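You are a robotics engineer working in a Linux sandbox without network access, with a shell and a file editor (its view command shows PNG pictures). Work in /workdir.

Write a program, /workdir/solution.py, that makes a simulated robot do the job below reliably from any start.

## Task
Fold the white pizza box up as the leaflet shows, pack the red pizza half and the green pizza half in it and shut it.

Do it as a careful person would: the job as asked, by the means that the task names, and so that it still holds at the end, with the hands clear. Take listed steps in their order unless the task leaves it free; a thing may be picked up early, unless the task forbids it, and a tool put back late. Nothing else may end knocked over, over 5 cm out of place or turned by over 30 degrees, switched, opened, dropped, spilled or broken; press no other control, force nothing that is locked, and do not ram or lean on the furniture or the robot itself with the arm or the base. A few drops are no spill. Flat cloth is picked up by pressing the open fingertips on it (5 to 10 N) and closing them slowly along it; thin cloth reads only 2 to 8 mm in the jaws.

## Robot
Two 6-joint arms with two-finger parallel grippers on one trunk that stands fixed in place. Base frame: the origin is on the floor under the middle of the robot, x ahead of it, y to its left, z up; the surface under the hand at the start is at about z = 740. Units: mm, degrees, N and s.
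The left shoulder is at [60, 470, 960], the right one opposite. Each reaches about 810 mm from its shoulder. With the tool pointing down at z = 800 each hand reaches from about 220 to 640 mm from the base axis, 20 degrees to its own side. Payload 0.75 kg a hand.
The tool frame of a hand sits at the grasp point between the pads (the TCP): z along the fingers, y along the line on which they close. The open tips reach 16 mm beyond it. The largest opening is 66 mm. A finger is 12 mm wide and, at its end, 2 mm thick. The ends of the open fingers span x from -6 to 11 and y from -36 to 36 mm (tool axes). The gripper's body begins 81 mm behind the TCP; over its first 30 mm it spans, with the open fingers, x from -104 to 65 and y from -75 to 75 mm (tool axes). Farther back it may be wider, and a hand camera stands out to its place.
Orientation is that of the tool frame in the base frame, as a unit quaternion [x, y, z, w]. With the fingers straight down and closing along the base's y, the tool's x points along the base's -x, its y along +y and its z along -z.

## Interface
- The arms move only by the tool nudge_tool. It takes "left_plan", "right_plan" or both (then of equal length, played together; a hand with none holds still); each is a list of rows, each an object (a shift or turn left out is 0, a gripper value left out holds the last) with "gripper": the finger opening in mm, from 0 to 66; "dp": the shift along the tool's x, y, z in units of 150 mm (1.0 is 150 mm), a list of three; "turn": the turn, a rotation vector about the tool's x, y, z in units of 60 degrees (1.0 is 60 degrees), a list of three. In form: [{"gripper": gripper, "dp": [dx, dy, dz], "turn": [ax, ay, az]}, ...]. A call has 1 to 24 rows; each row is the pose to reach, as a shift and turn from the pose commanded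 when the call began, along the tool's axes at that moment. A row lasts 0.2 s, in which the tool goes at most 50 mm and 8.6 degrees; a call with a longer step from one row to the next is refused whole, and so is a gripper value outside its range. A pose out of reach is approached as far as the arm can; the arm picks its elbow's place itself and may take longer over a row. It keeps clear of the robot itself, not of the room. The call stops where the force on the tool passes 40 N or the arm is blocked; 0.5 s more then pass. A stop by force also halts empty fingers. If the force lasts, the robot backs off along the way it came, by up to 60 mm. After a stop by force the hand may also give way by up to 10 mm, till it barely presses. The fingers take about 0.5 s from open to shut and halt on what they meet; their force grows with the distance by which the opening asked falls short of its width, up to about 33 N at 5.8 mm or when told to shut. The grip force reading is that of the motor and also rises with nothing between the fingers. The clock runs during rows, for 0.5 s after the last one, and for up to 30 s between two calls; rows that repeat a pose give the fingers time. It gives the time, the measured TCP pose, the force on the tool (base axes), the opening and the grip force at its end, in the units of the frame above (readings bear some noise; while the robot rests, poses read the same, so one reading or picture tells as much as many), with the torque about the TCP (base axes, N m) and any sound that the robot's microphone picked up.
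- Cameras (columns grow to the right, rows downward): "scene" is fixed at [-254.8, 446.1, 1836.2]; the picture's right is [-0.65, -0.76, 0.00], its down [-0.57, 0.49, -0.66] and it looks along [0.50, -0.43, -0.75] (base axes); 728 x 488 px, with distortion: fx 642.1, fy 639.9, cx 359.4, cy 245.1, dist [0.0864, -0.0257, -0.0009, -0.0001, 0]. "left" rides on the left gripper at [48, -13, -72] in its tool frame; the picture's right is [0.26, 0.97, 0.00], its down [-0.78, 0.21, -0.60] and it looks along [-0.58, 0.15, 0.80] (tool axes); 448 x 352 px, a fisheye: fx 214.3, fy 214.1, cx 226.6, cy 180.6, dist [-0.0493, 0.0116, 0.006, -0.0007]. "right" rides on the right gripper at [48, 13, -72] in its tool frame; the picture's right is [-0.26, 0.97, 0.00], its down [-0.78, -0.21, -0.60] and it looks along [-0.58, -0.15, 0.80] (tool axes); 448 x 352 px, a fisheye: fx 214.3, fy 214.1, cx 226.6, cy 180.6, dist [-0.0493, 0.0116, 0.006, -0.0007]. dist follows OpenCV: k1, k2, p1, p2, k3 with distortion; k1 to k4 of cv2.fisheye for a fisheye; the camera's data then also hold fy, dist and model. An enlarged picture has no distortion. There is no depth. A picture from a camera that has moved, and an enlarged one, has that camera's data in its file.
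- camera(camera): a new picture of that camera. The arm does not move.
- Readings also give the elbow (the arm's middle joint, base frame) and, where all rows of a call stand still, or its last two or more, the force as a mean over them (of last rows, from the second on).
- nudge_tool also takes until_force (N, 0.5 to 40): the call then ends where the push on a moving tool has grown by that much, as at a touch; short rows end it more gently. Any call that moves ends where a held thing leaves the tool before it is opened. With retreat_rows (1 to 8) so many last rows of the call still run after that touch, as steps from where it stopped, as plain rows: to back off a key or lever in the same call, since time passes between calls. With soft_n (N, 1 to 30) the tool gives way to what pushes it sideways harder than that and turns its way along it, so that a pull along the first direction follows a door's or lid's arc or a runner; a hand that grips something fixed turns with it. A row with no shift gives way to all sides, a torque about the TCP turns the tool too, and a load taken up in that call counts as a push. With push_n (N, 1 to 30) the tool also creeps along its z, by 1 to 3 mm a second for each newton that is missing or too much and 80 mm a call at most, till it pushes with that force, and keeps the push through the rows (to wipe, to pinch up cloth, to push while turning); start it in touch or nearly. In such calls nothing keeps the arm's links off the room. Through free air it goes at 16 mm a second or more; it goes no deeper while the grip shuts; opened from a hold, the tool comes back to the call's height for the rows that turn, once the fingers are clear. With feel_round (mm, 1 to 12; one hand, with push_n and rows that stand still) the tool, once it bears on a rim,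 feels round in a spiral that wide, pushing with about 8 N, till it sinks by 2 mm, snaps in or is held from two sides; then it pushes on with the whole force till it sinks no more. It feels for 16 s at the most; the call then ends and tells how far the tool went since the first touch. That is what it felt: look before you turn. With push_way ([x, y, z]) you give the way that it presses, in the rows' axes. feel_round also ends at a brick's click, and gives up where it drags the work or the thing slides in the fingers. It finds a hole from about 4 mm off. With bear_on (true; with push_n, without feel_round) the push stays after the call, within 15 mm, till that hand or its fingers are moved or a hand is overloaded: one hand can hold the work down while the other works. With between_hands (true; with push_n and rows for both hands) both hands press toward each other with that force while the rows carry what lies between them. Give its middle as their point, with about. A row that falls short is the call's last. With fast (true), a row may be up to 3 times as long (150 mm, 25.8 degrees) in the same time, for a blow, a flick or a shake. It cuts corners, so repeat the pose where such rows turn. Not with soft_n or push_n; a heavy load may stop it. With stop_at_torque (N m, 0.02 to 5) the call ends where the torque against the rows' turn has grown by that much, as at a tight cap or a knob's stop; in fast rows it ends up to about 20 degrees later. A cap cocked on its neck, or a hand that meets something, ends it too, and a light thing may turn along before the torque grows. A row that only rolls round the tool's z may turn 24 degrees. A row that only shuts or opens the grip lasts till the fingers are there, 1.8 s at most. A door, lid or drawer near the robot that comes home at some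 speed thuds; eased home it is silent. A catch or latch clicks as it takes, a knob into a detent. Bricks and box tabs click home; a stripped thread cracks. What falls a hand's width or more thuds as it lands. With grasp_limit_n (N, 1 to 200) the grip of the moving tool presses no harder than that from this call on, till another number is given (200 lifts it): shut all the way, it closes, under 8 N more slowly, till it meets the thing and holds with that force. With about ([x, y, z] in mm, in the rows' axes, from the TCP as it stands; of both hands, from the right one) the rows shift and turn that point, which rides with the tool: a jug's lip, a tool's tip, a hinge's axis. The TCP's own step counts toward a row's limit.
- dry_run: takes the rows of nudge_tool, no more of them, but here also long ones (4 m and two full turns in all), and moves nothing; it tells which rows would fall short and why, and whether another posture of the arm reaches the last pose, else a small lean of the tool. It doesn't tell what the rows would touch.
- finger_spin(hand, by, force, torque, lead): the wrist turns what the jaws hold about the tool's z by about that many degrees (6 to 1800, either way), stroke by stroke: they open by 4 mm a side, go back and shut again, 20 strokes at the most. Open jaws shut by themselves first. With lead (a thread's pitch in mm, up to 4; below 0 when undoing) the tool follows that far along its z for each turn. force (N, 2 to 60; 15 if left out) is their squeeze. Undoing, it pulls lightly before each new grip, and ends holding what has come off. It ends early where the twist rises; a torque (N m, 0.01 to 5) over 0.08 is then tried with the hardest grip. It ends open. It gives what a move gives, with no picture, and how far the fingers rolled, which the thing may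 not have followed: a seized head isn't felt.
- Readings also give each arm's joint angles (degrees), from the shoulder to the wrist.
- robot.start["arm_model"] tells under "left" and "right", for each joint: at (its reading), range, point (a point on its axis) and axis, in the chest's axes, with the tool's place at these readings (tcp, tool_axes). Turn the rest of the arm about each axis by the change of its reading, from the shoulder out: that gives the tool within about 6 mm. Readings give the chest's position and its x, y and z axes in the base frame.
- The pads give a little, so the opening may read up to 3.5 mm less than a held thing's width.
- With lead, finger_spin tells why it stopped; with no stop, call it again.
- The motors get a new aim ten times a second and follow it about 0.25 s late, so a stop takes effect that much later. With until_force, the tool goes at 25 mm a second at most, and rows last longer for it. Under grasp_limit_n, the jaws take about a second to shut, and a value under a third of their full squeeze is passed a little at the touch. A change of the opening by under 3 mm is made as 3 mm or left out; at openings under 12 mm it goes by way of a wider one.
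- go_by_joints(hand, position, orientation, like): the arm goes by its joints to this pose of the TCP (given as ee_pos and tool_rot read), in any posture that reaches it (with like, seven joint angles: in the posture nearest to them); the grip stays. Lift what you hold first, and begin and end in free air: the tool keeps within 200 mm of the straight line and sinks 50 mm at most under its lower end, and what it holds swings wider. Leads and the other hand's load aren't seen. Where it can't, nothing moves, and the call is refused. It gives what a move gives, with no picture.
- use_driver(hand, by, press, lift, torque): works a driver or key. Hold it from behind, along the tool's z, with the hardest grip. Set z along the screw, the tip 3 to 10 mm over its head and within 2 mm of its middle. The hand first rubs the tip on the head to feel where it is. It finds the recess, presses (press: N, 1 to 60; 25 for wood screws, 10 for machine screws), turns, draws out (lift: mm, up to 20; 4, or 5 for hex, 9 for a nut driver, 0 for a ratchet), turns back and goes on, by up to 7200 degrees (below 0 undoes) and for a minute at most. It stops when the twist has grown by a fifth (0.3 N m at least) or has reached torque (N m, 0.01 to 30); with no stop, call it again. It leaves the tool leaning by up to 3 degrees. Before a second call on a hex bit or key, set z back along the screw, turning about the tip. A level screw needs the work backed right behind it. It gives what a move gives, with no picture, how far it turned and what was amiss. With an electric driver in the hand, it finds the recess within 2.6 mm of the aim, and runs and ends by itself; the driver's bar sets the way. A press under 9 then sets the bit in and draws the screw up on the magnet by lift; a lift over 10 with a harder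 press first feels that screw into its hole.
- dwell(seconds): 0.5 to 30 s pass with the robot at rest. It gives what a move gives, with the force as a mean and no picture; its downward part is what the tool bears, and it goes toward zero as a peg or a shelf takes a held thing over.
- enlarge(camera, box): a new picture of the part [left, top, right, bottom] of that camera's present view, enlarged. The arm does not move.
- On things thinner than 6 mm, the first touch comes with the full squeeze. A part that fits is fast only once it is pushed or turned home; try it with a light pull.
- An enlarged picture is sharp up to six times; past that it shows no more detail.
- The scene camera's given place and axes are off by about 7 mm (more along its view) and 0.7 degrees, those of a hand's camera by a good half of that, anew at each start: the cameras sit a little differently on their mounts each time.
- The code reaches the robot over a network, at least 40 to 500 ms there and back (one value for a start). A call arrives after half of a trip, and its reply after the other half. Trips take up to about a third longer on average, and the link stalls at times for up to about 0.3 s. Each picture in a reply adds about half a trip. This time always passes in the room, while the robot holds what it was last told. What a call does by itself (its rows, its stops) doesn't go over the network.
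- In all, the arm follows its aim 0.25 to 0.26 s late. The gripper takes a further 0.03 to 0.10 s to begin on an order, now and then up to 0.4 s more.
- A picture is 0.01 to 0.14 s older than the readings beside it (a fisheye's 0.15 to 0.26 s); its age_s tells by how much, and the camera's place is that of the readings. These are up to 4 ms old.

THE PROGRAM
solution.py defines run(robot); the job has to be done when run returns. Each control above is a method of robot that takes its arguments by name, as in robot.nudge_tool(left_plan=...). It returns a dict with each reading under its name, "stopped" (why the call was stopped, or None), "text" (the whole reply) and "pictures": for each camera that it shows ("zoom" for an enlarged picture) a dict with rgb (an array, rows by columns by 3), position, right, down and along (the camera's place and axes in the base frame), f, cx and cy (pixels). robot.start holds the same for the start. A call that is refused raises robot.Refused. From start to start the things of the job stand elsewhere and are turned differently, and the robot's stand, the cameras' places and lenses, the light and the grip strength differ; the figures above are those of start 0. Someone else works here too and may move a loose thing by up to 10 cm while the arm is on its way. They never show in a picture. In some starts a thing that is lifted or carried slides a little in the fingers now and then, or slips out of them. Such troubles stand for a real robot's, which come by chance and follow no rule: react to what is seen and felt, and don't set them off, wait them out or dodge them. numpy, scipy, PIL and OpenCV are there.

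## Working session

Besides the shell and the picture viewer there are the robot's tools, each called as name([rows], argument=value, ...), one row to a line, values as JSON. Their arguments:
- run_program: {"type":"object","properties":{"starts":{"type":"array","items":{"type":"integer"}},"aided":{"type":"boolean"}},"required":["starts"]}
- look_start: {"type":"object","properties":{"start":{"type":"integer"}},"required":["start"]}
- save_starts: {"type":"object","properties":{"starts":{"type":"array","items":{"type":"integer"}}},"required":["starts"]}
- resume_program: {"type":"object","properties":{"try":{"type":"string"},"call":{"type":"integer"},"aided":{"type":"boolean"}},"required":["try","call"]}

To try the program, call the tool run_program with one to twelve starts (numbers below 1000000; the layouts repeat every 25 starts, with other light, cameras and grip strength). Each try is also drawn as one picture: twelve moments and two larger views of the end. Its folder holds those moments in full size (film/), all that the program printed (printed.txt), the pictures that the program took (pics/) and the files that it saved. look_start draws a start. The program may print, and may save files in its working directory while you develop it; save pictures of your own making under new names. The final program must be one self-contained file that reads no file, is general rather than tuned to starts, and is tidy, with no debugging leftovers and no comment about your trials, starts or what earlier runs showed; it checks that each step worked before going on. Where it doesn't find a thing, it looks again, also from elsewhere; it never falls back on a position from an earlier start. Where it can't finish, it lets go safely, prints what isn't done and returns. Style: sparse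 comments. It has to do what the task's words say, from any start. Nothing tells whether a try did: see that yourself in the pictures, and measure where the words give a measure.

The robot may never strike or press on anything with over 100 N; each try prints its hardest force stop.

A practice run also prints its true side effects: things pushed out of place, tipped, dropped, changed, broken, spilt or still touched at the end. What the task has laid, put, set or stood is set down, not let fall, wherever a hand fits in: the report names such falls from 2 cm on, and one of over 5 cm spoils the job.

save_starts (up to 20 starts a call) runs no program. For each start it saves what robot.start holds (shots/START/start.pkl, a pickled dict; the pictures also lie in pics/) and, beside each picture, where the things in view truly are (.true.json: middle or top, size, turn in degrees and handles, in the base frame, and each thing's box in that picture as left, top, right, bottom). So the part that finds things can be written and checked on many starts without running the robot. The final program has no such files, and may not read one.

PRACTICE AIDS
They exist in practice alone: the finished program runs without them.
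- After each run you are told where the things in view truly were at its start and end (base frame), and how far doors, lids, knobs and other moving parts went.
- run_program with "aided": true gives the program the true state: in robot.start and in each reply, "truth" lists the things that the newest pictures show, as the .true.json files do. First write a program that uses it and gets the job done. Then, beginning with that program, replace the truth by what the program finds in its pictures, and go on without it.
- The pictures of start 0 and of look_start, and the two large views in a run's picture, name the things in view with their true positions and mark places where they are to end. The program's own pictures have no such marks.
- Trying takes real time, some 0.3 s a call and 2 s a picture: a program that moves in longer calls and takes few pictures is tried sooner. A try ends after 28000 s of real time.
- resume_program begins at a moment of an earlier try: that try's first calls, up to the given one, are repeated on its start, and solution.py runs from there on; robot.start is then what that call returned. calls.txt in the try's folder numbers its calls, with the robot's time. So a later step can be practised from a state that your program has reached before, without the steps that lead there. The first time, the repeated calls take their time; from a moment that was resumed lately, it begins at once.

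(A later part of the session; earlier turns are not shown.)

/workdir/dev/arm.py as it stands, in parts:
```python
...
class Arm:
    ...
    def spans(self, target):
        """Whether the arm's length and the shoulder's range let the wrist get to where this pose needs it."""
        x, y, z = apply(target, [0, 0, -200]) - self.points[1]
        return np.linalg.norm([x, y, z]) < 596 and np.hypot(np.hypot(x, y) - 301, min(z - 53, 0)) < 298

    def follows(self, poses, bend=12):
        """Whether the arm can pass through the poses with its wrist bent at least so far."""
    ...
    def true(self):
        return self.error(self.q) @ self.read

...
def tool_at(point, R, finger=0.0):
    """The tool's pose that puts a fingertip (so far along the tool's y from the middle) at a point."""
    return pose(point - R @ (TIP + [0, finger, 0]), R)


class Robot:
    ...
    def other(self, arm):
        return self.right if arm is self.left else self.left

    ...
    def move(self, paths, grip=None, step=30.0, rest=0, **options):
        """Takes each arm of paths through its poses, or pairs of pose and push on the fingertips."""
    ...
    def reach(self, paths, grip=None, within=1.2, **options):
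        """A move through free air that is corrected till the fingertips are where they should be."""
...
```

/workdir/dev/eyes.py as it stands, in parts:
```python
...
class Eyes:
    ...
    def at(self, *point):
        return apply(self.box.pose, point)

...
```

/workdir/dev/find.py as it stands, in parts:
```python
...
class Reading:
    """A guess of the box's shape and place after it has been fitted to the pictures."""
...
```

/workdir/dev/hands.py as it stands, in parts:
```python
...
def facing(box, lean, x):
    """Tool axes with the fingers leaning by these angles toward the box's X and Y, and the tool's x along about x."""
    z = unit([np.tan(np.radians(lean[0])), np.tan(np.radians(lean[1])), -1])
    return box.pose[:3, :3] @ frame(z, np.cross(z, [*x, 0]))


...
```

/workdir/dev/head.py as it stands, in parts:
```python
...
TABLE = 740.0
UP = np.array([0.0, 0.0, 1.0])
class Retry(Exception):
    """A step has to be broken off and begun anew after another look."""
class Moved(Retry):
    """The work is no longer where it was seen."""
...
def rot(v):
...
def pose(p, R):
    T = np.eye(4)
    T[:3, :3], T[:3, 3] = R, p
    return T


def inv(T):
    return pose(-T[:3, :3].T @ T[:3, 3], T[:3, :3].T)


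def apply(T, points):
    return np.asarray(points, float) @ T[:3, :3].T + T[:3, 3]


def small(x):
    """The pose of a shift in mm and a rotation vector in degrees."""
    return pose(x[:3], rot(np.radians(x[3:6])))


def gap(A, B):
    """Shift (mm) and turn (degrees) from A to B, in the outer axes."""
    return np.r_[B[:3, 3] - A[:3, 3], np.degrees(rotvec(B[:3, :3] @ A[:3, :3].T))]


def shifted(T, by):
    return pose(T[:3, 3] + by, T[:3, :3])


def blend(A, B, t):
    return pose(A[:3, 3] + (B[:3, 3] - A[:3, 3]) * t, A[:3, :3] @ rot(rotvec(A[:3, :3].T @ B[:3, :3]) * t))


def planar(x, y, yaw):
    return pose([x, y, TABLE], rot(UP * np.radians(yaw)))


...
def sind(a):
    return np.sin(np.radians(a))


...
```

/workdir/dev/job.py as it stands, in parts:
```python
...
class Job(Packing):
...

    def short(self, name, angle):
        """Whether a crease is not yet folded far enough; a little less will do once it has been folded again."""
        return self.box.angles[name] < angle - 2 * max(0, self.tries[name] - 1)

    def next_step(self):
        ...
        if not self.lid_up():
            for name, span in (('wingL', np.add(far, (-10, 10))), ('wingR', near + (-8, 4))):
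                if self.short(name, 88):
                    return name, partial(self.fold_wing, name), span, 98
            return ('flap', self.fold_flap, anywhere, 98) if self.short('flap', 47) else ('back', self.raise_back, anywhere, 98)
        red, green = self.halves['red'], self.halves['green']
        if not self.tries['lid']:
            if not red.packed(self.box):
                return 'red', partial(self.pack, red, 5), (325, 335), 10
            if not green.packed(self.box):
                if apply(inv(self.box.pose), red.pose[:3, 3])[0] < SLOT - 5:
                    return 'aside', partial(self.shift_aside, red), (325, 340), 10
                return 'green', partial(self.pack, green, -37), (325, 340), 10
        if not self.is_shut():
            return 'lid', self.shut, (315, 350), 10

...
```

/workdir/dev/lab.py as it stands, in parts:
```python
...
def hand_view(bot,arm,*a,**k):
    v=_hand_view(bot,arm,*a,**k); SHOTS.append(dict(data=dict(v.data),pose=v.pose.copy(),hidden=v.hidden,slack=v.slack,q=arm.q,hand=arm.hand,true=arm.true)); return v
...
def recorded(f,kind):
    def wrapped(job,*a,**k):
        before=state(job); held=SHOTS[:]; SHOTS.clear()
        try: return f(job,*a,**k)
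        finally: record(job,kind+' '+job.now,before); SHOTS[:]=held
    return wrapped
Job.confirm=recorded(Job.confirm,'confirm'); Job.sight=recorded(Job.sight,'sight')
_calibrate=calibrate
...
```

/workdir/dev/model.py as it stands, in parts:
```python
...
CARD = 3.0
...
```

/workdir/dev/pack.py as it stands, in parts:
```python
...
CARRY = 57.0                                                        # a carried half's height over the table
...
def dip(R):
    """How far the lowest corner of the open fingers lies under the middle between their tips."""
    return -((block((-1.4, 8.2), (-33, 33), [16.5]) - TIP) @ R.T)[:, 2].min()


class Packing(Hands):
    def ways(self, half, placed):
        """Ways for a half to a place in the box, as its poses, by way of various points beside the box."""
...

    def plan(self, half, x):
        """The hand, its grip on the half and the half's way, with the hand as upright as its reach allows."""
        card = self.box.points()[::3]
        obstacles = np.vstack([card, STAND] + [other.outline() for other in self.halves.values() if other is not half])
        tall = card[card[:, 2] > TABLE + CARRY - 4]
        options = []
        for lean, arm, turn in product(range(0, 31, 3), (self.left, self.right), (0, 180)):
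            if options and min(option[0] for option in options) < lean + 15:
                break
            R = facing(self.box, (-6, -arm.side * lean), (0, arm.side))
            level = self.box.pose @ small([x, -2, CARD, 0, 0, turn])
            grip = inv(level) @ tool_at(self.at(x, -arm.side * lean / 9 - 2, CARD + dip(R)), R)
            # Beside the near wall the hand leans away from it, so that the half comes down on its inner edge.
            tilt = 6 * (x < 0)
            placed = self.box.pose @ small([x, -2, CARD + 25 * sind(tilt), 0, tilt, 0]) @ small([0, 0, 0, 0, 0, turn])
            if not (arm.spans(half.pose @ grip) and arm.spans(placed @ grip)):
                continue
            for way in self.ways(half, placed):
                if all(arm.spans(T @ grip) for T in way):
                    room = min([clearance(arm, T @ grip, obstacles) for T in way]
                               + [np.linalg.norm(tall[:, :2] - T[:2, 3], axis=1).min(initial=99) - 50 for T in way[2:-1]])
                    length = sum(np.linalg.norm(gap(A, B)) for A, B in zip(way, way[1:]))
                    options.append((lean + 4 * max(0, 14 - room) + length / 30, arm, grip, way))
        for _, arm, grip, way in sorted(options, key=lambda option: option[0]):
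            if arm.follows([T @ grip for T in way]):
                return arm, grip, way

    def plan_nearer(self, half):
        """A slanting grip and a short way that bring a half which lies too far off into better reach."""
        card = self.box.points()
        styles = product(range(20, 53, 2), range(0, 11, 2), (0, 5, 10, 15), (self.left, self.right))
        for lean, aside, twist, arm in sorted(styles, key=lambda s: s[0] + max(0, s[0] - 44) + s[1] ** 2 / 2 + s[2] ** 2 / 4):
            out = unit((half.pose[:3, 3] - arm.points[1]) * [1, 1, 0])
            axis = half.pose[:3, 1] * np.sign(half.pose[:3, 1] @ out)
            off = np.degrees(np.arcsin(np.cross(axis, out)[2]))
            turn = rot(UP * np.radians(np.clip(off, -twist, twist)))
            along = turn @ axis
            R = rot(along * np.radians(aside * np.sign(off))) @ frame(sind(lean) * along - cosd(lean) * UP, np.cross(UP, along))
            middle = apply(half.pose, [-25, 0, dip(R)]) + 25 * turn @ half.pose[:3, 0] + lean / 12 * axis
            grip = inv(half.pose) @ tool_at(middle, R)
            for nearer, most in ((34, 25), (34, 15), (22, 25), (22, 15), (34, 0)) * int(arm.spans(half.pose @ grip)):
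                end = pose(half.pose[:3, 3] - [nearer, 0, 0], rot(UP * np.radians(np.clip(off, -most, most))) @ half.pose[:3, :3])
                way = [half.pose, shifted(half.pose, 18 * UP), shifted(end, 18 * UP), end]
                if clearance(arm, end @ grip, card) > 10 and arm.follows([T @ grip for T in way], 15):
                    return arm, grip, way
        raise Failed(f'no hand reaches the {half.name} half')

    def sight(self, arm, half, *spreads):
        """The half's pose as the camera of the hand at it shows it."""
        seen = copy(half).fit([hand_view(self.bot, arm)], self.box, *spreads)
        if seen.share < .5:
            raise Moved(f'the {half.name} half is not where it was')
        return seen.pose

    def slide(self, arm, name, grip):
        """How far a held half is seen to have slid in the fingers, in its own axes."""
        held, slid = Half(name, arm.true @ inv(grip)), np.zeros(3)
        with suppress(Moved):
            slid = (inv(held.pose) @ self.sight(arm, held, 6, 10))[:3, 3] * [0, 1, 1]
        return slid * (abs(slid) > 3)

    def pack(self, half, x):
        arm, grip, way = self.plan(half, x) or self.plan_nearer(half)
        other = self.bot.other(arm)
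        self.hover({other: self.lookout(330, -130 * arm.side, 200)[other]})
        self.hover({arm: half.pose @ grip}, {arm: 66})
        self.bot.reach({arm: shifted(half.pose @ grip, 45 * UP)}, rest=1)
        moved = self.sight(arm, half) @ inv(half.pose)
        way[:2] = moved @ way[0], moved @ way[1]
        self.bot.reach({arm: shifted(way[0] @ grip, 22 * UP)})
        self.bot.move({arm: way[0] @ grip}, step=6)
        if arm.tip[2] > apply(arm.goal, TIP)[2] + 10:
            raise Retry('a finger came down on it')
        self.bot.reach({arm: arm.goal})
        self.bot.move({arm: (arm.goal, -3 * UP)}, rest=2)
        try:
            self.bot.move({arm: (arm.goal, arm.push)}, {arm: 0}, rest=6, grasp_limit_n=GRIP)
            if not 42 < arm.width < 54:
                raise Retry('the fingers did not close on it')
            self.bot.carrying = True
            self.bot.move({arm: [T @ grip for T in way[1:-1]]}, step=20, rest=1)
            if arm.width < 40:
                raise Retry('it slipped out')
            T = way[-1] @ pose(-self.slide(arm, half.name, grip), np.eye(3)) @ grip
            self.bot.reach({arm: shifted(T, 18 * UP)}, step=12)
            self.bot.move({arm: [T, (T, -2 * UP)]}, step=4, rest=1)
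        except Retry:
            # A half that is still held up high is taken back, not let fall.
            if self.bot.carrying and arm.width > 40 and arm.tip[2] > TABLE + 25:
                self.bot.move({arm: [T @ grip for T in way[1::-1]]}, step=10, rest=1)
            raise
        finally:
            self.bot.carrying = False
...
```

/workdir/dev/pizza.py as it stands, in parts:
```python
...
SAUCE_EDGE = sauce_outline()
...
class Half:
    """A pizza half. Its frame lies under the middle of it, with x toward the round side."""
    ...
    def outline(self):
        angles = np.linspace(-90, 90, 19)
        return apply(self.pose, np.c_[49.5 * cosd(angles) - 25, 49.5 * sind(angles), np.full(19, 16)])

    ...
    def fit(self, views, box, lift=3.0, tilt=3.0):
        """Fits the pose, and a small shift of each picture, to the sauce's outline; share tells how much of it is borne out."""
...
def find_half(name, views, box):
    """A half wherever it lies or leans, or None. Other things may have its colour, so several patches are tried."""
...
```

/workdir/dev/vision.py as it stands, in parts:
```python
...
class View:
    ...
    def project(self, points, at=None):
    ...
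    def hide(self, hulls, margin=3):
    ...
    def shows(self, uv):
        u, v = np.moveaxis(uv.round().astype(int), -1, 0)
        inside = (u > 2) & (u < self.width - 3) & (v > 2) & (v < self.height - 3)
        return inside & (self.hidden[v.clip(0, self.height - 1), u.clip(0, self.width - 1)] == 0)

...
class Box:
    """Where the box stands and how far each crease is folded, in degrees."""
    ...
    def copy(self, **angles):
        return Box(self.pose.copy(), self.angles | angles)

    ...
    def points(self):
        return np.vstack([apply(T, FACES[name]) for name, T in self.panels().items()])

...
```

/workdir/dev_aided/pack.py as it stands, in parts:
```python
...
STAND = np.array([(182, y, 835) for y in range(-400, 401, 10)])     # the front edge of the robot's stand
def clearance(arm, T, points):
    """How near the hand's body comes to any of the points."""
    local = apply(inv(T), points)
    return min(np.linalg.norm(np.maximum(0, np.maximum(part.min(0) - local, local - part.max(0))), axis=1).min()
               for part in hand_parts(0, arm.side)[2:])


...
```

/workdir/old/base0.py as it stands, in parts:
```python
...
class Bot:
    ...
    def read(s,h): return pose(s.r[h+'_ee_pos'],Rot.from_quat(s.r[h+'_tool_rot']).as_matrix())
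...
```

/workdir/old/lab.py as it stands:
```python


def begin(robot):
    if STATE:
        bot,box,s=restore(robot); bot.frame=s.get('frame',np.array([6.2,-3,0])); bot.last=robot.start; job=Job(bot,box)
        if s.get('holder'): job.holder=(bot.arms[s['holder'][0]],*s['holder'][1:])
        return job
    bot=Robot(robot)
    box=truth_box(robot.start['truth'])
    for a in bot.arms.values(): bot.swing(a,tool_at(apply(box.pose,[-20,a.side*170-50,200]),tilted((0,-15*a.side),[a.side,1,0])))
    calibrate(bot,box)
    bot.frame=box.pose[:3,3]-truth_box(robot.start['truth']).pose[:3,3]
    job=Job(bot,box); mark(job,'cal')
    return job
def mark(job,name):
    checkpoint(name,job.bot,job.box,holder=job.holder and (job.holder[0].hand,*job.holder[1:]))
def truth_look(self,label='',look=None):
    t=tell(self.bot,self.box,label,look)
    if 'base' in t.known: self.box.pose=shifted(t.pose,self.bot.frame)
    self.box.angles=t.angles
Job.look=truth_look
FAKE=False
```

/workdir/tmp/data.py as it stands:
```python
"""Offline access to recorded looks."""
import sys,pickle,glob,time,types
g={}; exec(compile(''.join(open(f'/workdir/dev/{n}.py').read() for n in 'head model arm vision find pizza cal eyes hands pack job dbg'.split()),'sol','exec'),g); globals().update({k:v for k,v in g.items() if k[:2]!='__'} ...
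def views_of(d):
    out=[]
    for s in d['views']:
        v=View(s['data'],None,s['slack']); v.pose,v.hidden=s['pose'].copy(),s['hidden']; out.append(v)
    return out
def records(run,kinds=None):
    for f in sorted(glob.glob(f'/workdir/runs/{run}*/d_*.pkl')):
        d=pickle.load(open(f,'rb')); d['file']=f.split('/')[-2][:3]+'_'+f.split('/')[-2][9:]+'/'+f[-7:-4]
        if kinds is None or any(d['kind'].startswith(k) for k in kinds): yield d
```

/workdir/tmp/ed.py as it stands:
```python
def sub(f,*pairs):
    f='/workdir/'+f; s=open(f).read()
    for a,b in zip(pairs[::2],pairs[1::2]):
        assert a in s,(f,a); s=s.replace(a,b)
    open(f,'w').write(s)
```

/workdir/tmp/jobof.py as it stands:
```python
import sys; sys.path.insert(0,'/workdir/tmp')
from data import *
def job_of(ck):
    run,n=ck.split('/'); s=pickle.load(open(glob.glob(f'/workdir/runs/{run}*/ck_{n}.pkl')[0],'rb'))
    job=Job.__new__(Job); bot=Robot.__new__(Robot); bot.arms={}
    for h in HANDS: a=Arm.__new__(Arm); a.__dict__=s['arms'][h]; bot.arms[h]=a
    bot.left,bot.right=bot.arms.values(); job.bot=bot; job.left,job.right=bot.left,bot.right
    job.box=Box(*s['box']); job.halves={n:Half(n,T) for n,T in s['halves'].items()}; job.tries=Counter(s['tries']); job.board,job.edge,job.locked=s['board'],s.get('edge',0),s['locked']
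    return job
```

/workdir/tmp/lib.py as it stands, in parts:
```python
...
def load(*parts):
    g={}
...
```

```bash
cd /workdir && python3 - <<'E'
import sys; sys.path.insert(0,'tmp')
from ed import sub
s=open('dev/pack.py').read()
a=s.index('    def plan(self'); b=s.index('    def plan_nearer')
s=s[:a]+'''    def plan(self, half, x):
        """The hand, its grip on the half and the half's way, with the hand as upright as its reach allows."""
        card = self.box.points()[::3]
        obstacles = np.vstack([card, STAND] + [other.outline() for other in self.halves.values() if other is not half])
        tall = card[card[:, 2] > TABLE + CARRY - 4]
        least, best = np.inf, None
        for lean, arm, turn in product(range(0, 31, 3), (self.left, self.right), (0, 180)):
            R = facing(self.box, (-6, -arm.side * lean), (0, arm.side))
            level = self.box.pose @ small([x, -2, CARD, 0, 0, turn])
            grip = inv(level) @ tool_at(self.at(x, -arm.side * lean / 9 - 2, CARD + dip(R)), R)
            # Beside the near wall the hand leans away from it, so that the half comes down on its inner edge.
            tilt = 6 * (x < 0)
            placed = self.box.pose @ small([x, -2, CARD + 25 * sind(tilt), 0, tilt, 0]) @ small([0, 0, 0, 0, 0, turn])
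            for way in self.ways(half, placed) if arm.spans(half.pose @ grip) and lean < least else []:
                poses = [T @ grip for T in way]
                if all(map(arm.spans, poses)):
                    room = min([clearance(arm, T, obstacles) for T in poses]
                               + [np.linalg.norm(tall[:, :2] - T[:2, 3], axis=1).min(initial=99) - 50 for T in way[2:-1]])
                    cost = lean + 4 * max(0, 14 - room) + sum(np.linalg.norm(gap(A, B)) for A, B in zip(way, way[1:])) / 30
                    if cost < least and arm.follows(poses):
                        least, best = cost, (arm, grip, way)
        return best

'''+s[b:]
a=s.index('    def sight(self'); b=s.index('    def pack(self')
s=s[:a]+'''    def sight(self, arm, half):
        """The half's pose as the camera of the hand over it shows it."""
        seen = copy(half).fit([hand_view(self.bot, arm)], self.box)
        if seen.share < .5:
            raise Moved(f'the {half.name} half is not where it was')
        return seen.pose

    def aim(self, arm, held, placed):
        """Where to take a held half, given how far it has slid in the fingers and the box has shifted under it."""
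        view = hand_view(self.bot, arm)
        seen = copy(held).fit([view], self.box, 6, 10)
        slid = (inv(held.pose) @ seen.pose)[:3, 3] * [0, 1, 1] * (seen.share > .5)
        view.hide([np.vstack([seen.outline(), seen.outline() - 16 * UP])], 8)
        reading = Reading(self.box, [view], self.locked)
        if reading.count > 40 and reading.share < .3:
            raise Moved('the box has moved')
        if reading.count > 30 and reading.share > .6:
            placed = reading.box.pose @ inv(self.box.pose) @ placed
        return placed @ pose(-slid * (abs(slid) > 3), np.eye(3))

'''+s[b:]
open('dev/pack.py','w').write(s)
sub('dev/pack.py','''            self.bot.move({arm: [T @ grip for T in way[1:-1]]}, step=20, rest=1)
            if arm.width < 40:
                raise Retry('it slipped out')
            T = way[-1] @ pose(-self.slide(arm, half.name, grip), np.eye(3)) @ grip
''','''            # The stretched arm hangs low, so its height is made good before the half crosses the wall.
            beside = max([1] + [k for k, T in enumerate(way[:-1]) if abs(gap(self.box.pose, T)[:2]).max() > 135])
            self.bot.reach({arm: [T @ grip for T in way[1:beside + 1]]}, within=3, step=20)
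            self.bot.move({arm: [T @ grip for T in way[beside:-1]]}, rest=1)
            if arm.width < 40:
                raise Retry('it slipped out')
            T = (self.aim(arm, Half(half.name, arm.true @ inv(grip)), way[-1]) if direct else way[-1]) @ grip
''','''        arm, grip, way = self.plan(half, x) or self.plan_nearer(half)
''','''        direct = self.plan(half, x)
        arm, grip, way = direct or self.plan_nearer(half)
''','''        card = self.box.points()
        styles''','''        card, spare = self.box.points(), gap(self.box.pose, half.pose)[0] - 150
        styles''','''                end = pose(half.pose[:3, 3] - [nearer, 0, 0], rot(UP * np.radians(np.clip(off, -most, most))) @ half.pose[:3, :3])
''','''                turned = rot(UP * np.radians(np.clip(off, -most, most))) @ half.pose[:3, :3]
                end = pose(half.pose[:3, 3] - [min(nearer, spare), 0, 0], turned)
''')
sub('dev/job.py',"partial(self.pack, red, 5), (325, 335), 10","partial(self.pack, red, 5), self.room_for(red), 10",
"partial(self.pack, green, -37), (325, 340), 10","partial(self.pack, green, -37), self.room_for(green), 10",
'''    def short(self''','''    def room_for(self, half):
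        """Between which x the box stands for packing; it makes way for the fingers where a half has fallen close to it."""
        return np.clip(half.outline()[:, 0].min() - 112, 300, 330) + np.array([-8, 8])

    def short(self''')
sub('dev/lab.py',"Job.sight=recorded(Job.sight,'sight')","Job.sight=recorded(Job.sight,'sight'); Job.aim=recorded(Job.aim,'aim')")
E
cat > tmp/t_cover.py <<'E'
import sys; sys.path.insert(0,'/workdir/tmp')
from jobof import *
job=job_of('081_start321/55'); rng=np.random.default_rng(int(sys.argv[1])); res=Counter(); tm=0
for k in range(int(sys.argv[2])):
    x,y,a=rng.uniform(435,700),rng.uniform(-230,220),rng.uniform(-180,180); name=rng.choice(['red','green'])
    h=Half(name,shifted(planar(x,y,a),8*UP)); n=0; red=job.halves['red']
    while True:
        job.box.pose=planar(job.room_for(h).mean(),10,0); job.halves={name:h}
        if name=='green': job.halves['red']=Half('red',job.box.pose@small([35,-2,3,0,0,0]))
        else: job.halves['green']=Half('green',planar(900,0,0))
        t=time.time(); p=job.plan(h,5 if name=='red' else -37); tm=max(tm,time.time()-t)
        if p:
            room=min(clearance(p[0],T@p[1],np.vstack([job.box.points(),STAND])) for T in p[2])
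            if room<8: print('room',round(room),name,round(x),round(y),round(a),p[0].hand,job.box.pose[0,3])
            break
        try: h=Half(name,job.plan_nearer(h)[2][-1]); n+=1
        except Failed: print('none',name,round(x),round(y),round(a),n); n=-1; break
        if n>7: print('loop',name,round(x),round(y),round(a)); break
    res[n]+=1
print(res,tm)
E
(OMP_NUM_THREADS=1 python3 tmp/t_cover.py 1 120 > tmp/a.txt 2>&1 &); OMP_NUM_THREADS=1 python3 tmp/t_cover.py 2 120; sleep 20; cat tmp/a.txt
```

```text
none red 680 -18 70 0
none green 655 -6 69 0
none green 656 -57 171 0
none red 653 16 105 0
none red 693 42 168 0
none green 601 82 141 0
none green 690 90 86 0
none red 677 102 138 0
none green 693 -75 62 0
none green 688 -153 -125 0
none green 697 -119 36 0
none green 684 48 -123 0
none green 653 -24 -80 0
none red 635 -66 56 0
none red 651 79 -43 0
none green 679 -13 57 0
none green 678 137 -56 0
none green 679 -115 -121 0
room 0 green 438 -142 -175 right 301.5371015783997
none green 675 -124 -118 0
Counter({0: 72, -1: 19, 1: 18, 2: 11}) 1.2598984241485596
none green 627 14 -80 0
none green 678 -212 10 0
none red 648 -144 -151 0
none red 662 158 136 0
none red 679 142 139 0
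none red 665 54 112 0
none green 678 80 0 0
none red 639 7 -126 0
none green 693 51 70 0
none red 687 -161 4 0
none green 646 72 124 0
none green 667 -42 -150 0
none green 678 72 69 0
none red 686 62 31 0
none red 680 69 -122 0
none red 651 -20 -82 0
none red 693 -153 41 0
Counter({0: 85, -1: 17, 1: 13, 2: 4, 3: 1}) 1.1124334335327148
```

```bash
cd /workdir && grep -c -E "is not where it was|has moved" runs/*/printed.txt | grep -v ":0"; cat > tmp/t_mover.py <<'E'
import sys; sys.path.insert(0,'/workdir/tmp')
from data import *
for f in sorted(glob.glob('/workdir/runs/0[6-9]*/log.pkl')):
    try: L=pickle.load(open(f,'rb'))
    except Exception as e: continue
    last={}; lb=None
    for e in L:
        tips=[a['tip'] for a in e.get('arms',{}).values()]
        for n,T in e.get('halves',{}).items():
            if n in last and np.linalg.norm(gap(last[n],T)[:2])>15 and all(np.linalg.norm(t-T[:3,3])>70 for t in tips) and last[n][0,3]>420 and T[0,3]>400: print(f[14:26],e['n'],e['now'],e['where'],n,last[n][:2,3].round(),gap(last[n],T).round())
            last[n]=T
        if 'truth' in e:
            T=e['truth'][0]
            if lb is not None and np.linalg.norm(gap(lb,T)[:2])>25 and all(t[2]>TABLE+60 for t in tips): print(f[14:26],e['n'],e['now'],e['where'],'box',lb[:2,3].round(),gap(lb,T).round())
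            lb=T
E
python3 tmp/t_mover.py; cat > tmp/t_init.py <<'E'
import sys,json; sys.path.insert(0,'/workdir/tmp')
from jobof import *
job=job_of('081_start321/55')
for s in range(25):
    t=json.load(open(glob.glob(f'/workdir/shots/{s}/**/*scene*.true.json',recursive=True)[0])); t=t if isinstance(t,list) else t.get('things',t)
    out=''
    for x in t:
        if x['name'].endswith('pizza half'):
            ok=[]
            for extra in range(0,101,10):
                h=Half('red',shifted(planar(x['centre'][0]+extra,x['centre'][1],x['yaw']),8*UP)); job.halves={'red':h}
                try: job.plan_nearer(h)
                except Failed: break
            out+=' %s %.0f %.0f %.0f margin<%d |'%(x['name'][:3],*x['centre'][:2],x['yaw'],extra)
    print(s,out)
E
OMP_NUM_THREADS=1 python3 tmp/t_init.py
```

```text
runs/067_start219/printed.txt:5
runs/074_start208/printed.txt:1
runs/076_start310/printed.txt:2
runs/081_start315/printed.txt:59
runs/081_start316/printed.txt:36
runs/081_start321/printed.txt:1
067_start203 40 place drag:1229 box [410. -55.] [-26.  60.   0.  -0.   0. -21.]
067_start213 38 place drag:1229 box [319. -19.] [38. 40. -0.  0. -0. 17.]
068_start200 364 front hover:999<withdraw:1010<pictures:1023<look:1051 box [380.  33.] [-48.  26.  -0.  -0.   0.   1.]
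068_start200 503 front hover:999<withdraw:1010<pictures:1023<look:1051 box [363.  29.] [-46.  24.  -0.   0.  -0.  -1.]
068_start204 325 front hover:999<withdraw:1010<pictures:1023<look:1051 box [377.  46.] [-42.   7.   0.  -0.   0.  -2.]
068_start204 380 front hover:999<withdraw:1010<pictures:1023<look:1051 box [362.  47.] [-40.   4.   0.  -0.   0.  -2.]
068_start204 438 front hover:999<withdraw:1010<pictures:1023<look:1051 box [361.  37.] [-43.  19.   0.  -0.   0.  -2.]
068_start204 492 front hover:999<withdraw:1010<pictures:1023<look:1051 box [364.  48.] [-41.   6.   0.  -0.   0.  -2.]
068_start204 547 front hover:999<withdraw:1010<pictures:1023<look:1051 box [363.  32.] [-43.  25.   0.  -0.   0.  -3.]
068_start212 38 place drag:1241 box [ 366. -111.] [ 10. 102.   0.   0.  -0.   2.]
068_start212 304 front hover:999<withdraw:1010<pictures:1023<look:1051 box [372.  51.] [-41.   9.   0.  -0.   0.  -2.]
068_start212 305 front withdraw:1011<pictures:1023<look:1051 box [331.  60.] [-9. 35.  0.  0. -0.  2.]
068_start219 353 front hover:999<withdraw:1010<pictures:1023<look:1051 box [362.  34.] [-46.  23.  -0.   0.   0.  -2.]
070_start212 282 front hover:998<withdraw:1010<pictures:1023<look:1051 box [376.  23.] [ -1. -32.  -0.   0.  -0.   1.]
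075_start312 39 place drag:1246 box [ 365. -110.] [ 10. 101.   0.  -0.  -0.   2.]
075_start323 38 place drag:1246 box [338. -92.] [35. 97.  0.  0.  0. -3.]
081_start318 43 place drag:1259 box [ 386. -104.] [-4. 95.  0.  0. -0.  2.]
081_start320 44 place drag:1259 box [368. 152.] [-16. -85.  -0.   0.  -0.  18.]
081_start321 603 green pack:1384 green [522.  60.] [-38.  37.  -4.   0.   0.  -4.]
0  red 593 -29 91 margin<70 | gre 594 -119 -89 margin<100 |
1  red 598 112 86 margin<100 | gre 591 22 -94 margin<70 |
2  red 598 -166 -89 margin<100 | gre 597 -76 91 margin<100 |
3  red 601 150 96 margin<100 | gre 610 60 -84 margin<70 |
4  red 605 40 95 margin<40 | gre 613 -50 -85 margin<50 |
5  red 587 28 97 margin<50 | gre 598 -61 -83 margin<80 |
6  red 612 -187 -83 margin<100 | gre 601 -98 97 margin<100 |
7  red 580 -145 -87 margin<100 | gre 576 -55 93 margin<100 |
8  red 603 -25 90 margin<50 | gre 603 -115 -90 margin<100 |
9  red 574 71 92 margin<100 | gre 576 -19 -88 margin<60 |
10  red 654 -171 -86 margin<80 | gre 648 -81 94 margin<50 |
11  red 560 48 89 margin<100 | gre 558 -42 -91 margin<100 |
12  red 589 130 96 margin<100 | gre 597 40 -84 margin<60 |
13  red 575 176 86 margin<100 | gre 567 86 -94 margin<100 |
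14  red 565 114 90 margin<100 | gre 565 24 -90 margin<90 |
15  red 564 89 81 margin<100 | gre 550 0 -99 margin<90 |
16  red 557 82 89 margin<100 | gre 555 -8 -91 margin<70 |
17  red 545 131 94 margin<100 | gre 551 41 -86 margin<100 |
18  red 586 114 88 margin<100 | gre 582 24 -92 margin<70 |
19  red 545 37 78 margin<100 | gre 526 -51 -102 margin<100 |
20  red 546 43 89 margin<100 | gre 543 -47 -91 margin<100 |
21  red 608 154 92 margin<100 | gre 611 64 -88 margin<70 |
22  red 543 122 100 margin<100 | gre 558 33 -80 margin<90 |
23  red 593 67 88 margin<80 | gre 590 -23 -92 margin<50 |
24  red 582 103 91 margin<100 | gre 584 13 -89 margin<60 |
```

```bash
cd /workdir
cat >> dev/lab.py <<'E'
DROP=[]
_plan=Job.plan; _aim=Job.aim
def plan(job,half,x):
    p=_plan(job,half,x)
    if p and DROP and DROP[0] is not None:
        arm,grip,way=p; X=[gap(job.box.pose,T)[0] for T in way]; k=next((k for k in range(2,len(way)-1) if X[k]<DROP[0]),len(way)-2)
        T=blend(way[k-1],way[k],np.clip((X[k-1]-DROP[0])/(X[k-1]-X[k]),0,1)); return arm,grip,way[:k]+[T,T]
    return p
def aim(job,arm,*a):
    if DROP and DROP.pop(0) is not None:
        job.bot.carrying=False; job.bot.move({arm:arm.goal},{arm:56},rest=3); raise Retry('DROP')
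    return _aim(job,arm,*a)
Job.plan=plan; Job.aim=aim
E
./mk @081_start321/50 @075_start304/52 "DROP=[120,105,45,None,35,None]" 2>&1 | tail -3; ls runs/075_start304/ck_*; grep -o "[0-9]* back.*" runs/075_start304/printed.txt | cut -c1-200
```

```text
081_start321 call 518 clock 874.9 [['518', '875.2', 's', 'camera']]
075_start304 call 523 clock 856.0 [['523', '856.2', 's', 'camera']]
runs/075_start304/ck_10.pkl
runs/075_start304/ck_13.pkl
runs/075_start304/ck_15.pkl
runs/075_start304/ck_18.pkl
runs/075_start304/ck_21.pkl
runs/075_start304/ck_24.pkl
runs/075_start304/ck_27.pkl
runs/075_start304/ck_3.pkl
runs/075_start304/ck_31.pkl
runs/075_start304/ck_33.pkl
runs/075_start304/ck_35.pkl
runs/075_start304/ck_38.pkl
runs/075_start304/ck_41.pkl
runs/075_start304/ck_44.pkl
runs/075_start304/ck_47.pkl
runs/075_start304/ck_49.pkl
runs/075_start304/ck_5.pkl
runs/075_start304/ck_52.pkl
runs/075_start304/ck_55.pkl
runs/075_start304/ck_57.pkl
runs/075_start304/ck_60.pkl
runs/075_start304/ck_63.pkl
runs/075_start304/ck_66.pkl
runs/075_start304/ck_7.pkl
47 back =41  ![-3.4  1.5  1.1]; 49 place  ; 52 red  [232.  35.  65.] ; 55 red  [ 5.  0. -2.] ; 57 aside  [36.  1. -0.] ; 60 green  [36.  2. -0.] [243. -61. -59.] ; 63 green  [36.  1. -1.] [-35.   1.  
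```

resume_program(try="081_start321", call=518, aided=true)

```text
start 321: the program ran to its end; ended at 1031 s after 111 calls; force stops 0; side effects: none; picture: runs/082_start321/film.png
truly, at the start (base frame, mm): white pizza box middle [352.0, -20.0, 741.0], turned -176.0 degrees; red pizza half middle [608.0, 154.0, 756.0], turned 93.0 degrees; white pizza box inside top [353.0, -21.0, 743.0], turned -176.0 degrees; green pizza half middle [611.0, 65.0, 756.0], turned -87.0 degrees; white pizza box back wall middle [358.0, -111.0, 741.0], turned to -0.0 degrees (shut 90.0, open 0.0); white pizza box right back ear middle [260.0, -117.0, 741.0], turned to 0.0 degrees (shut 90.0, open 0.0); white pizza box lid middle [364.0, -198.0, 741.0], turned to -0.0 degrees (shut 90.0, open 0.0); white pizza box right lid wing middle [275.0, -206.0, 741.0], turned to 0.0 degrees (shut 90.0, open 0.0); white pizza box right side middle [253.0, -26.0, 741.0], turned to -0.0 degrees (shut 90.0, open 0.0); white pizza box left back ear middle [457.0, -104.0, 741.0], turned to 0.0 degrees (shut 90.0, open 0.0); white pizza box inner wall middle [343.0, 123.0, 741.0], turned to 0.0 degrees (shut 90.0, open 0.0); white pizza box left lid wing middle [453.0, -195.0, 741.0], turned to 0.0 degrees (shut 90.0, open 0.0); white pizza box wall top middle [345.0, 98.0, 741.0], turned to -0.0 degrees (shut 90.0, open 0.0); white pizza box lid flap middle [369.0, -279.0, 741.0], turned to 0.0 degrees (shut 90.0, open 0.0); white pizza box left side middle [451.0, -13.0, 741.0], turned to -0.0 degrees (shut 90.0, open 0.0); white pizza box front wall middle [347.0, 72.0, 741.0], turned to -0.0 degrees (shut 90.0, open 0.0)
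truly, at the end (base frame, mm): white pizza box middle [305.0, 5.0, 741.0], turned 180.0 degrees; red pizza half middle [407.0, 65.0, 765.0], turned 83.0 degrees; white pizza box inside top [305.0, 4.0, 743.0], turned 180.0 degrees; green pizza half middle [611.0, 61.0, 756.0], turned -87.0 degrees; white pizza box lid flap middle [304.0, -195.0, 870.0], turned to 54.1 degrees (shut 90.0, open 0.0); white pizza box left lid wing middle [376.0, -140.0, 825.0], turned to 90.6 degrees (shut 90.0, open 0.0); white pizza box lid middle [304.0, -148.0, 811.0], turned to 2.1 degrees (shut 90.0, open 0.0); white pizza box right lid wing middle [233.0, -139.0, 825.0], turned to 93.0 degrees (shut 90.0, open 0.0); white pizza box wall top middle [305.0, 71.0, 787.0], turned to 87.2 degrees (shut 90.0, open 0.0); white pizza box front wall middle [305.0, 75.0, 764.0], turned to 89.4 degrees (shut 90.0, open 0.0); white pizza box inner wall middle [305.0, 68.0, 765.0], turned to 91.8 degrees (shut 90.0, open 0.0); white pizza box left back ear middle [355.0, -61.0, 763.0], turned to 88.6 degrees (shut 90.0, open 0.0); white pizza box back wall middle [305.0, -82.0, 756.0], turned to 38.2 degrees (shut 90.0, open 0.0); white pizza box left side middle [381.0, 5.0, 764.0], turned to 91.3 degrees (shut 90.0, open 0.0); white pizza box right back ear middle [254.0, -60.0, 763.0], turned to 91.3 degrees (shut 90.0, open 0.0); white pizza box right side middle [229.0, 6.0, 764.0], turned to 91.3 degrees (shut 90.0, open 0.0)
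truly, parts that move: white pizza box back wall turns from 90 (shut) to 0 (open) degrees: -0 at the start, -0.6 to 89.6 on the way, 38.2 at the end; white pizza box right back ear turns from 90 (shut) to 0 (open) degrees: 0 at the start, -65.9 to 156.4 on the way, 91.3 at the end; white pizza box lid turns from 90 (shut) to 0 (open) degrees: -0 at the start, -0.1 to 16.9 on the way, 2.1 at the end; white pizza box right lid wing turns from 90 (shut) to 0 (open) degrees: 0 at the start, 0 to 156.2 on the way, 93 at the end; white pizza box right side turns from 90 (shut) to 0 (open) degrees: -0 at the start, -0 to 156.8 on the way, 91.3 at the end; white pizza box left back ear turns from 90 (shut) to 0 (open) degrees: 0 at the start, -73.1 to 151.9 on the way, 88.6 at the end; white pizza box inner wall turns from 90 (shut) to 0 (open) degrees: 0 at the start, 0 to 109.8 on the way, 91.8 at the end; white pizza box left lid wing turns from 90 (shut) to 0 (open) degrees: 0 at the start, 0 to 154.2 on the way, 90.6 at the end
resume 50 874.9 875.2
red: DROP
52 red  [115.  64.  53.]  !red[-7. -0.  3. -0. -0.  7.]; 54 place  ; red: DROP
56 red  [153.  65.  47.]  !red[ 49.   6. -15.  -0.   0. -36.]; Giving up: the red half is not to be seen.
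Not done: packing the red half, packing the green half, shutting the box.
```

```bash
cd /workdir && cat > tmp/t_half6.py <<'E'
import sys; sys.path.insert(0,'/workdir/tmp')
from data import *
rows=[]
for a in sys.argv[2:]:
    run,n=a.split('/'); name=sys.argv[1]
    for d in records(run):
        if int(d['file'][-3:])==int(n):
            V=views_of(d); views=V[:4]; box=Box(*d['after']['box']); h=find_half(name,views,box); row=[]
            print(a,len(V),d['halves'][name][:3,3],h and (h.share,h.pose[:3,3],h.pose[:3,2]))
            for v in views:
                c=v.project(d['halves'][name][:3,3]+12*UP).round().astype(int)
                A=cv2.resize(cv2.getRectSubPix(v.data['rgb'][...,::-1].copy(),(130,100),tuple(map(float,c))),None,fx=3,fy=3)
                if h:
                  for u in v.project(apply(h.pose,SAUCE_EDGE[0])):
                    p=tuple(int(x) for x in (u-c+[65,50])*3); cv2.circle(A,p,1,(0,255,255) if v.shows(u) else (255,0,0))
                row.append(A)
            rows.append(np.hstack(row+[row[0]*0]*(4-len(row))))
cv2.imwrite('/workdir/tmp/m.png',np.vstack(rows))
E
OMP_NUM_THREADS=1 python3 tmp/t_half6.py red 082/52 082/54 082/56
```

```text
082/52 4 [453.8  73.6 740. ] (np.float64(0.9354838709677419), array([451.5,  73.1, 737.6]), array([0., 0., 1.]))
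082/54 4 [453.8  74.6 740. ] (np.float64(0.9027777777777778), array([452.3,  74. , 741.9]), array([0., 0., 1.]))
082/56 16 [402.8  67.9 757. ] None
```

View /workdir/tmp/m.png

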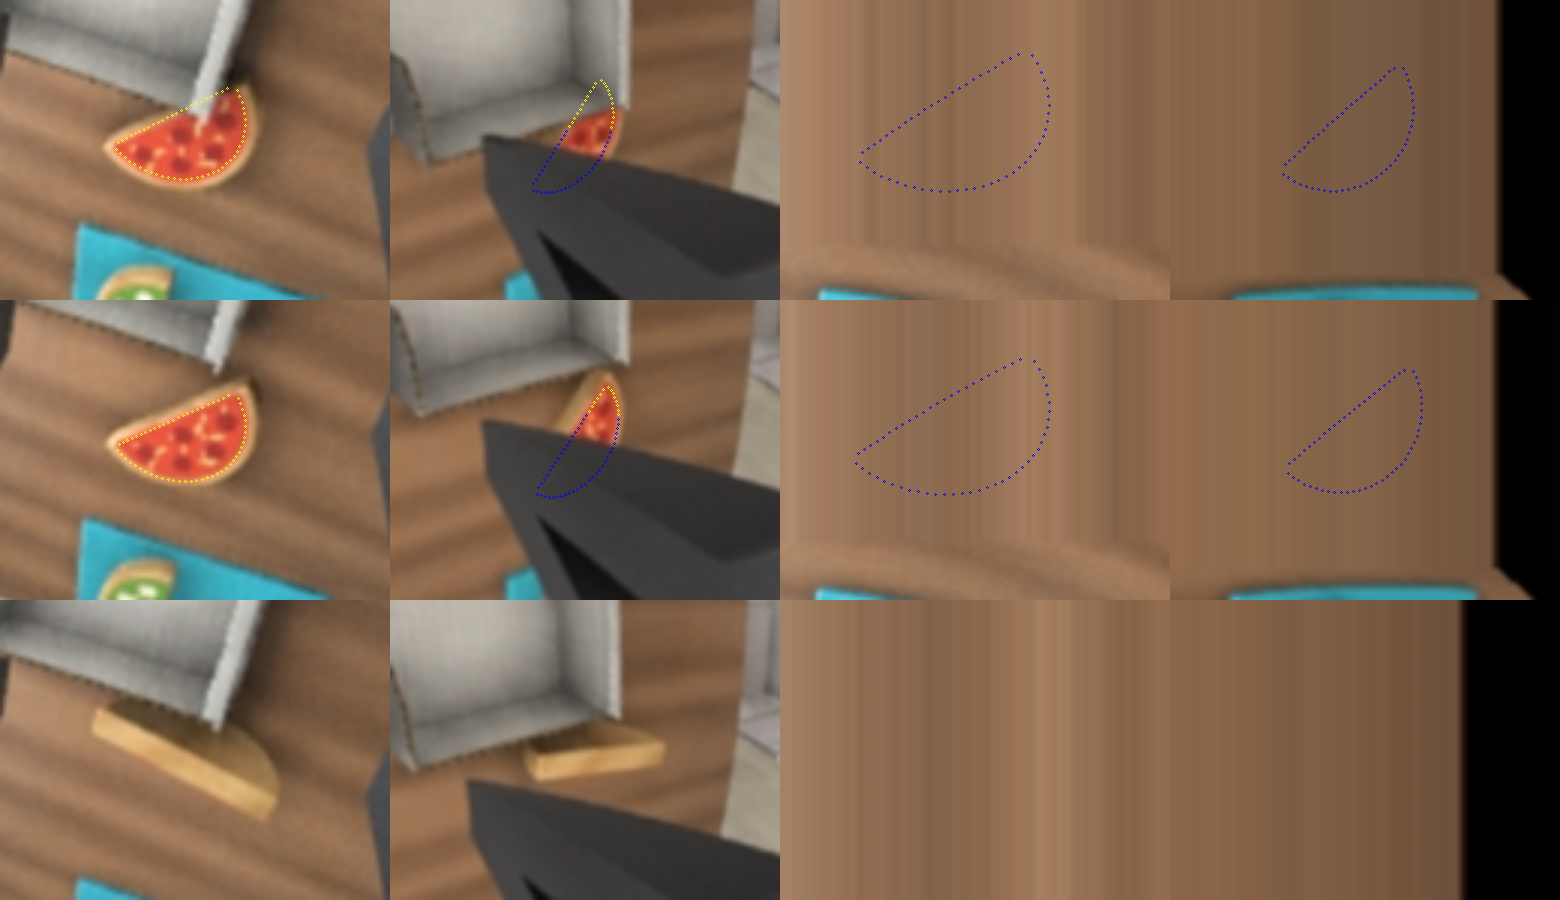

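```bash
cd /workdir; ./mk @081_start321/50 "DROP=[42,None,30,None]"
```

```text
081_start321 call 518 clock 874.9 [['518', '875.2', 's', 'camera']]
```

resume_program(try="081_start321", call=518, aided=true)

```text
start 321: the program ran to its end; ended at 1385 s after 343 calls; force stops 0; side effects: red pizza half was let fall 4 cm into its place; picture: runs/083_start321/film.png
truly, at the start (base frame, mm): white pizza box middle [352.0, -20.0, 741.0], turned -176.0 degrees; red pizza half middle [608.0, 154.0, 756.0], turned 93.0 degrees; white pizza box inside top [353.0, -21.0, 743.0], turned -176.0 degrees; green pizza half middle [611.0, 65.0, 756.0], turned -87.0 degrees; white pizza box back wall middle [358.0, -111.0, 741.0], turned to -0.0 degrees (shut 90.0, open 0.0); white pizza box right back ear middle [260.0, -117.0, 741.0], turned to 0.0 degrees (shut 90.0, open 0.0); white pizza box lid middle [364.0, -198.0, 741.0], turned to -0.0 degrees (shut 90.0, open 0.0); white pizza box right lid wing middle [275.0, -206.0, 741.0], turned to 0.0 degrees (shut 90.0, open 0.0); white pizza box right side middle [253.0, -26.0, 741.0], turned to -0.0 degrees (shut 90.0, open 0.0); white pizza box left back ear middle [457.0, -104.0, 741.0], turned to 0.0 degrees (shut 90.0, open 0.0); white pizza box inner wall middle [343.0, 123.0, 741.0], turned to 0.0 degrees (shut 90.0, open 0.0); white pizza box left lid wing middle [453.0, -195.0, 741.0], turned to 0.0 degrees (shut 90.0, open 0.0); white pizza box wall top middle [345.0, 98.0, 741.0], turned to -0.0 degrees (shut 90.0, open 0.0); white pizza box lid flap middle [369.0, -279.0, 741.0], turned to 0.0 degrees (shut 90.0, open 0.0); white pizza box left side middle [451.0, -13.0, 741.0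], turned to -0.0 degrees (shut 90.0, open 0.0); white pizza box front wall middle [347.0, 72.0, 741.0], turned to -0.0 degrees (shut 90.0, open 0.0)
truly, at the end (base frame, mm): white pizza box middle [338.0, 8.0, 741.0], turned -180.0 degrees; white pizza box inside top [338.0, 6.0, 743.0], turned -180.0 degrees; white pizza box wall top middle [338.0, 74.0, 787.0], turned to 84.7 degrees (shut 90.0, open 0.0); white pizza box inner wall middle [338.0, 70.0, 765.0], turned to 94.3 degrees (shut 90.0, open 0.0); white pizza box front wall middle [338.0, 77.0, 764.0], turned to 89.4 degrees (shut 90.0, open 0.0); white pizza box lid middle [338.0, 1.0, 783.0], turned to 95.5 degrees (shut 90.0, open 0.0); white pizza box lid flap middle [338.0, 65.0, 762.0], turned to 84.1 degrees (shut 90.0, open 0.0); white pizza box right lid wing middle [267.0, 3.0, 766.0], turned to 92.4 degrees (shut 90.0, open 0.0); white pizza box right side middle [262.0, 8.0, 764.0], turned to 90.7 degrees (shut 90.0, open 0.0); white pizza box back wall middle [338.0, -62.0, 764.0], turned to 87.4 degrees (shut 90.0, open 0.0); white pizza box left lid wing middle [410.0, 3.0, 766.0], turned to 90.1 degrees (shut 90.0, open 0.0); white pizza box left side middle [415.0, 8.0, 764.0], turned to 89.7 degrees (shut 90.0, open 0.0); parasol canopy middle [398.0, -435.0, 760.0], turned -90.0 degrees; toy serving board middle [609.0, 102.0, 744.0], turned -87.0 degrees; parasol pole middle [543.0, -460.0, 806.0], turned -90.0 degrees; peg strip middle [543.0, -460.0, 748.0], turned 90.0 degrees
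truly, parts that move: white pizza box back wall turns from 90 (shut) to 0 (open) degrees: -0 at the start, -0 to 90.6 on the way, 87.4 at the end; white pizza box right back ear turns from 90 (shut) to 0 (open) degrees: 0 at the start, 0 to 91.3 on the way, 89.5 at the end; white pizza box lid turns from 90 (shut) to 0 (open) degrees: -0 at the start, -0 to 95.5 on the way, 95.5 at the end; white pizza box right lid wing turns from 90 (shut) to 0 (open) degrees: 0 at the start, 0 to 93 on the way, 92.4 at the end; white pizza box right side turns from 90 (shut) to 0 (open) degrees: -0 at the start, -0 to 91.5 on the way, 90.7 at the end; white pizza box left back ear turns from 90 (shut) to 0 (open) degrees: 0 at the start, 0 to 92 on the way, 89.7 at the end; white pizza box inner wall turns from 90 (shut) to 0 (open) degrees: 0 at the start, 0 to 95 on the way, 94.3 at the end; white pizza box left lid wing turns from 90 (shut) to 0 (open) degrees: 0 at the start, 0 to 90.6 on the way, 90.1 at the end
resume 50 874.9 875.2
red: DROP
52 red  s0.56 [39. 18. 48.]  ![-3.   0.9  0.5]; 54 place  ; red: the box has moved
57 red  [15.  8. -1.] [28.  8. 49.] ; 59 place  ; 61 aside  [ 2.  6. -1.] [43. -5. 48.] ; 63 place  ; red: DROP
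65 red  [18.  1. -1.] [ 14. -15.  33.] ; 67 place  ; 70 red  [ 5.  0. -1.] ; 72 place  ; 74 aside  [35. -1. -1.] ; 77 green  [35. -0. -0.] [-36.  -4. 180.] ; 80 lid back=88 =96 flap=84 bearL=104  !bearL:90>104; The box is folded, packed and shut.
```

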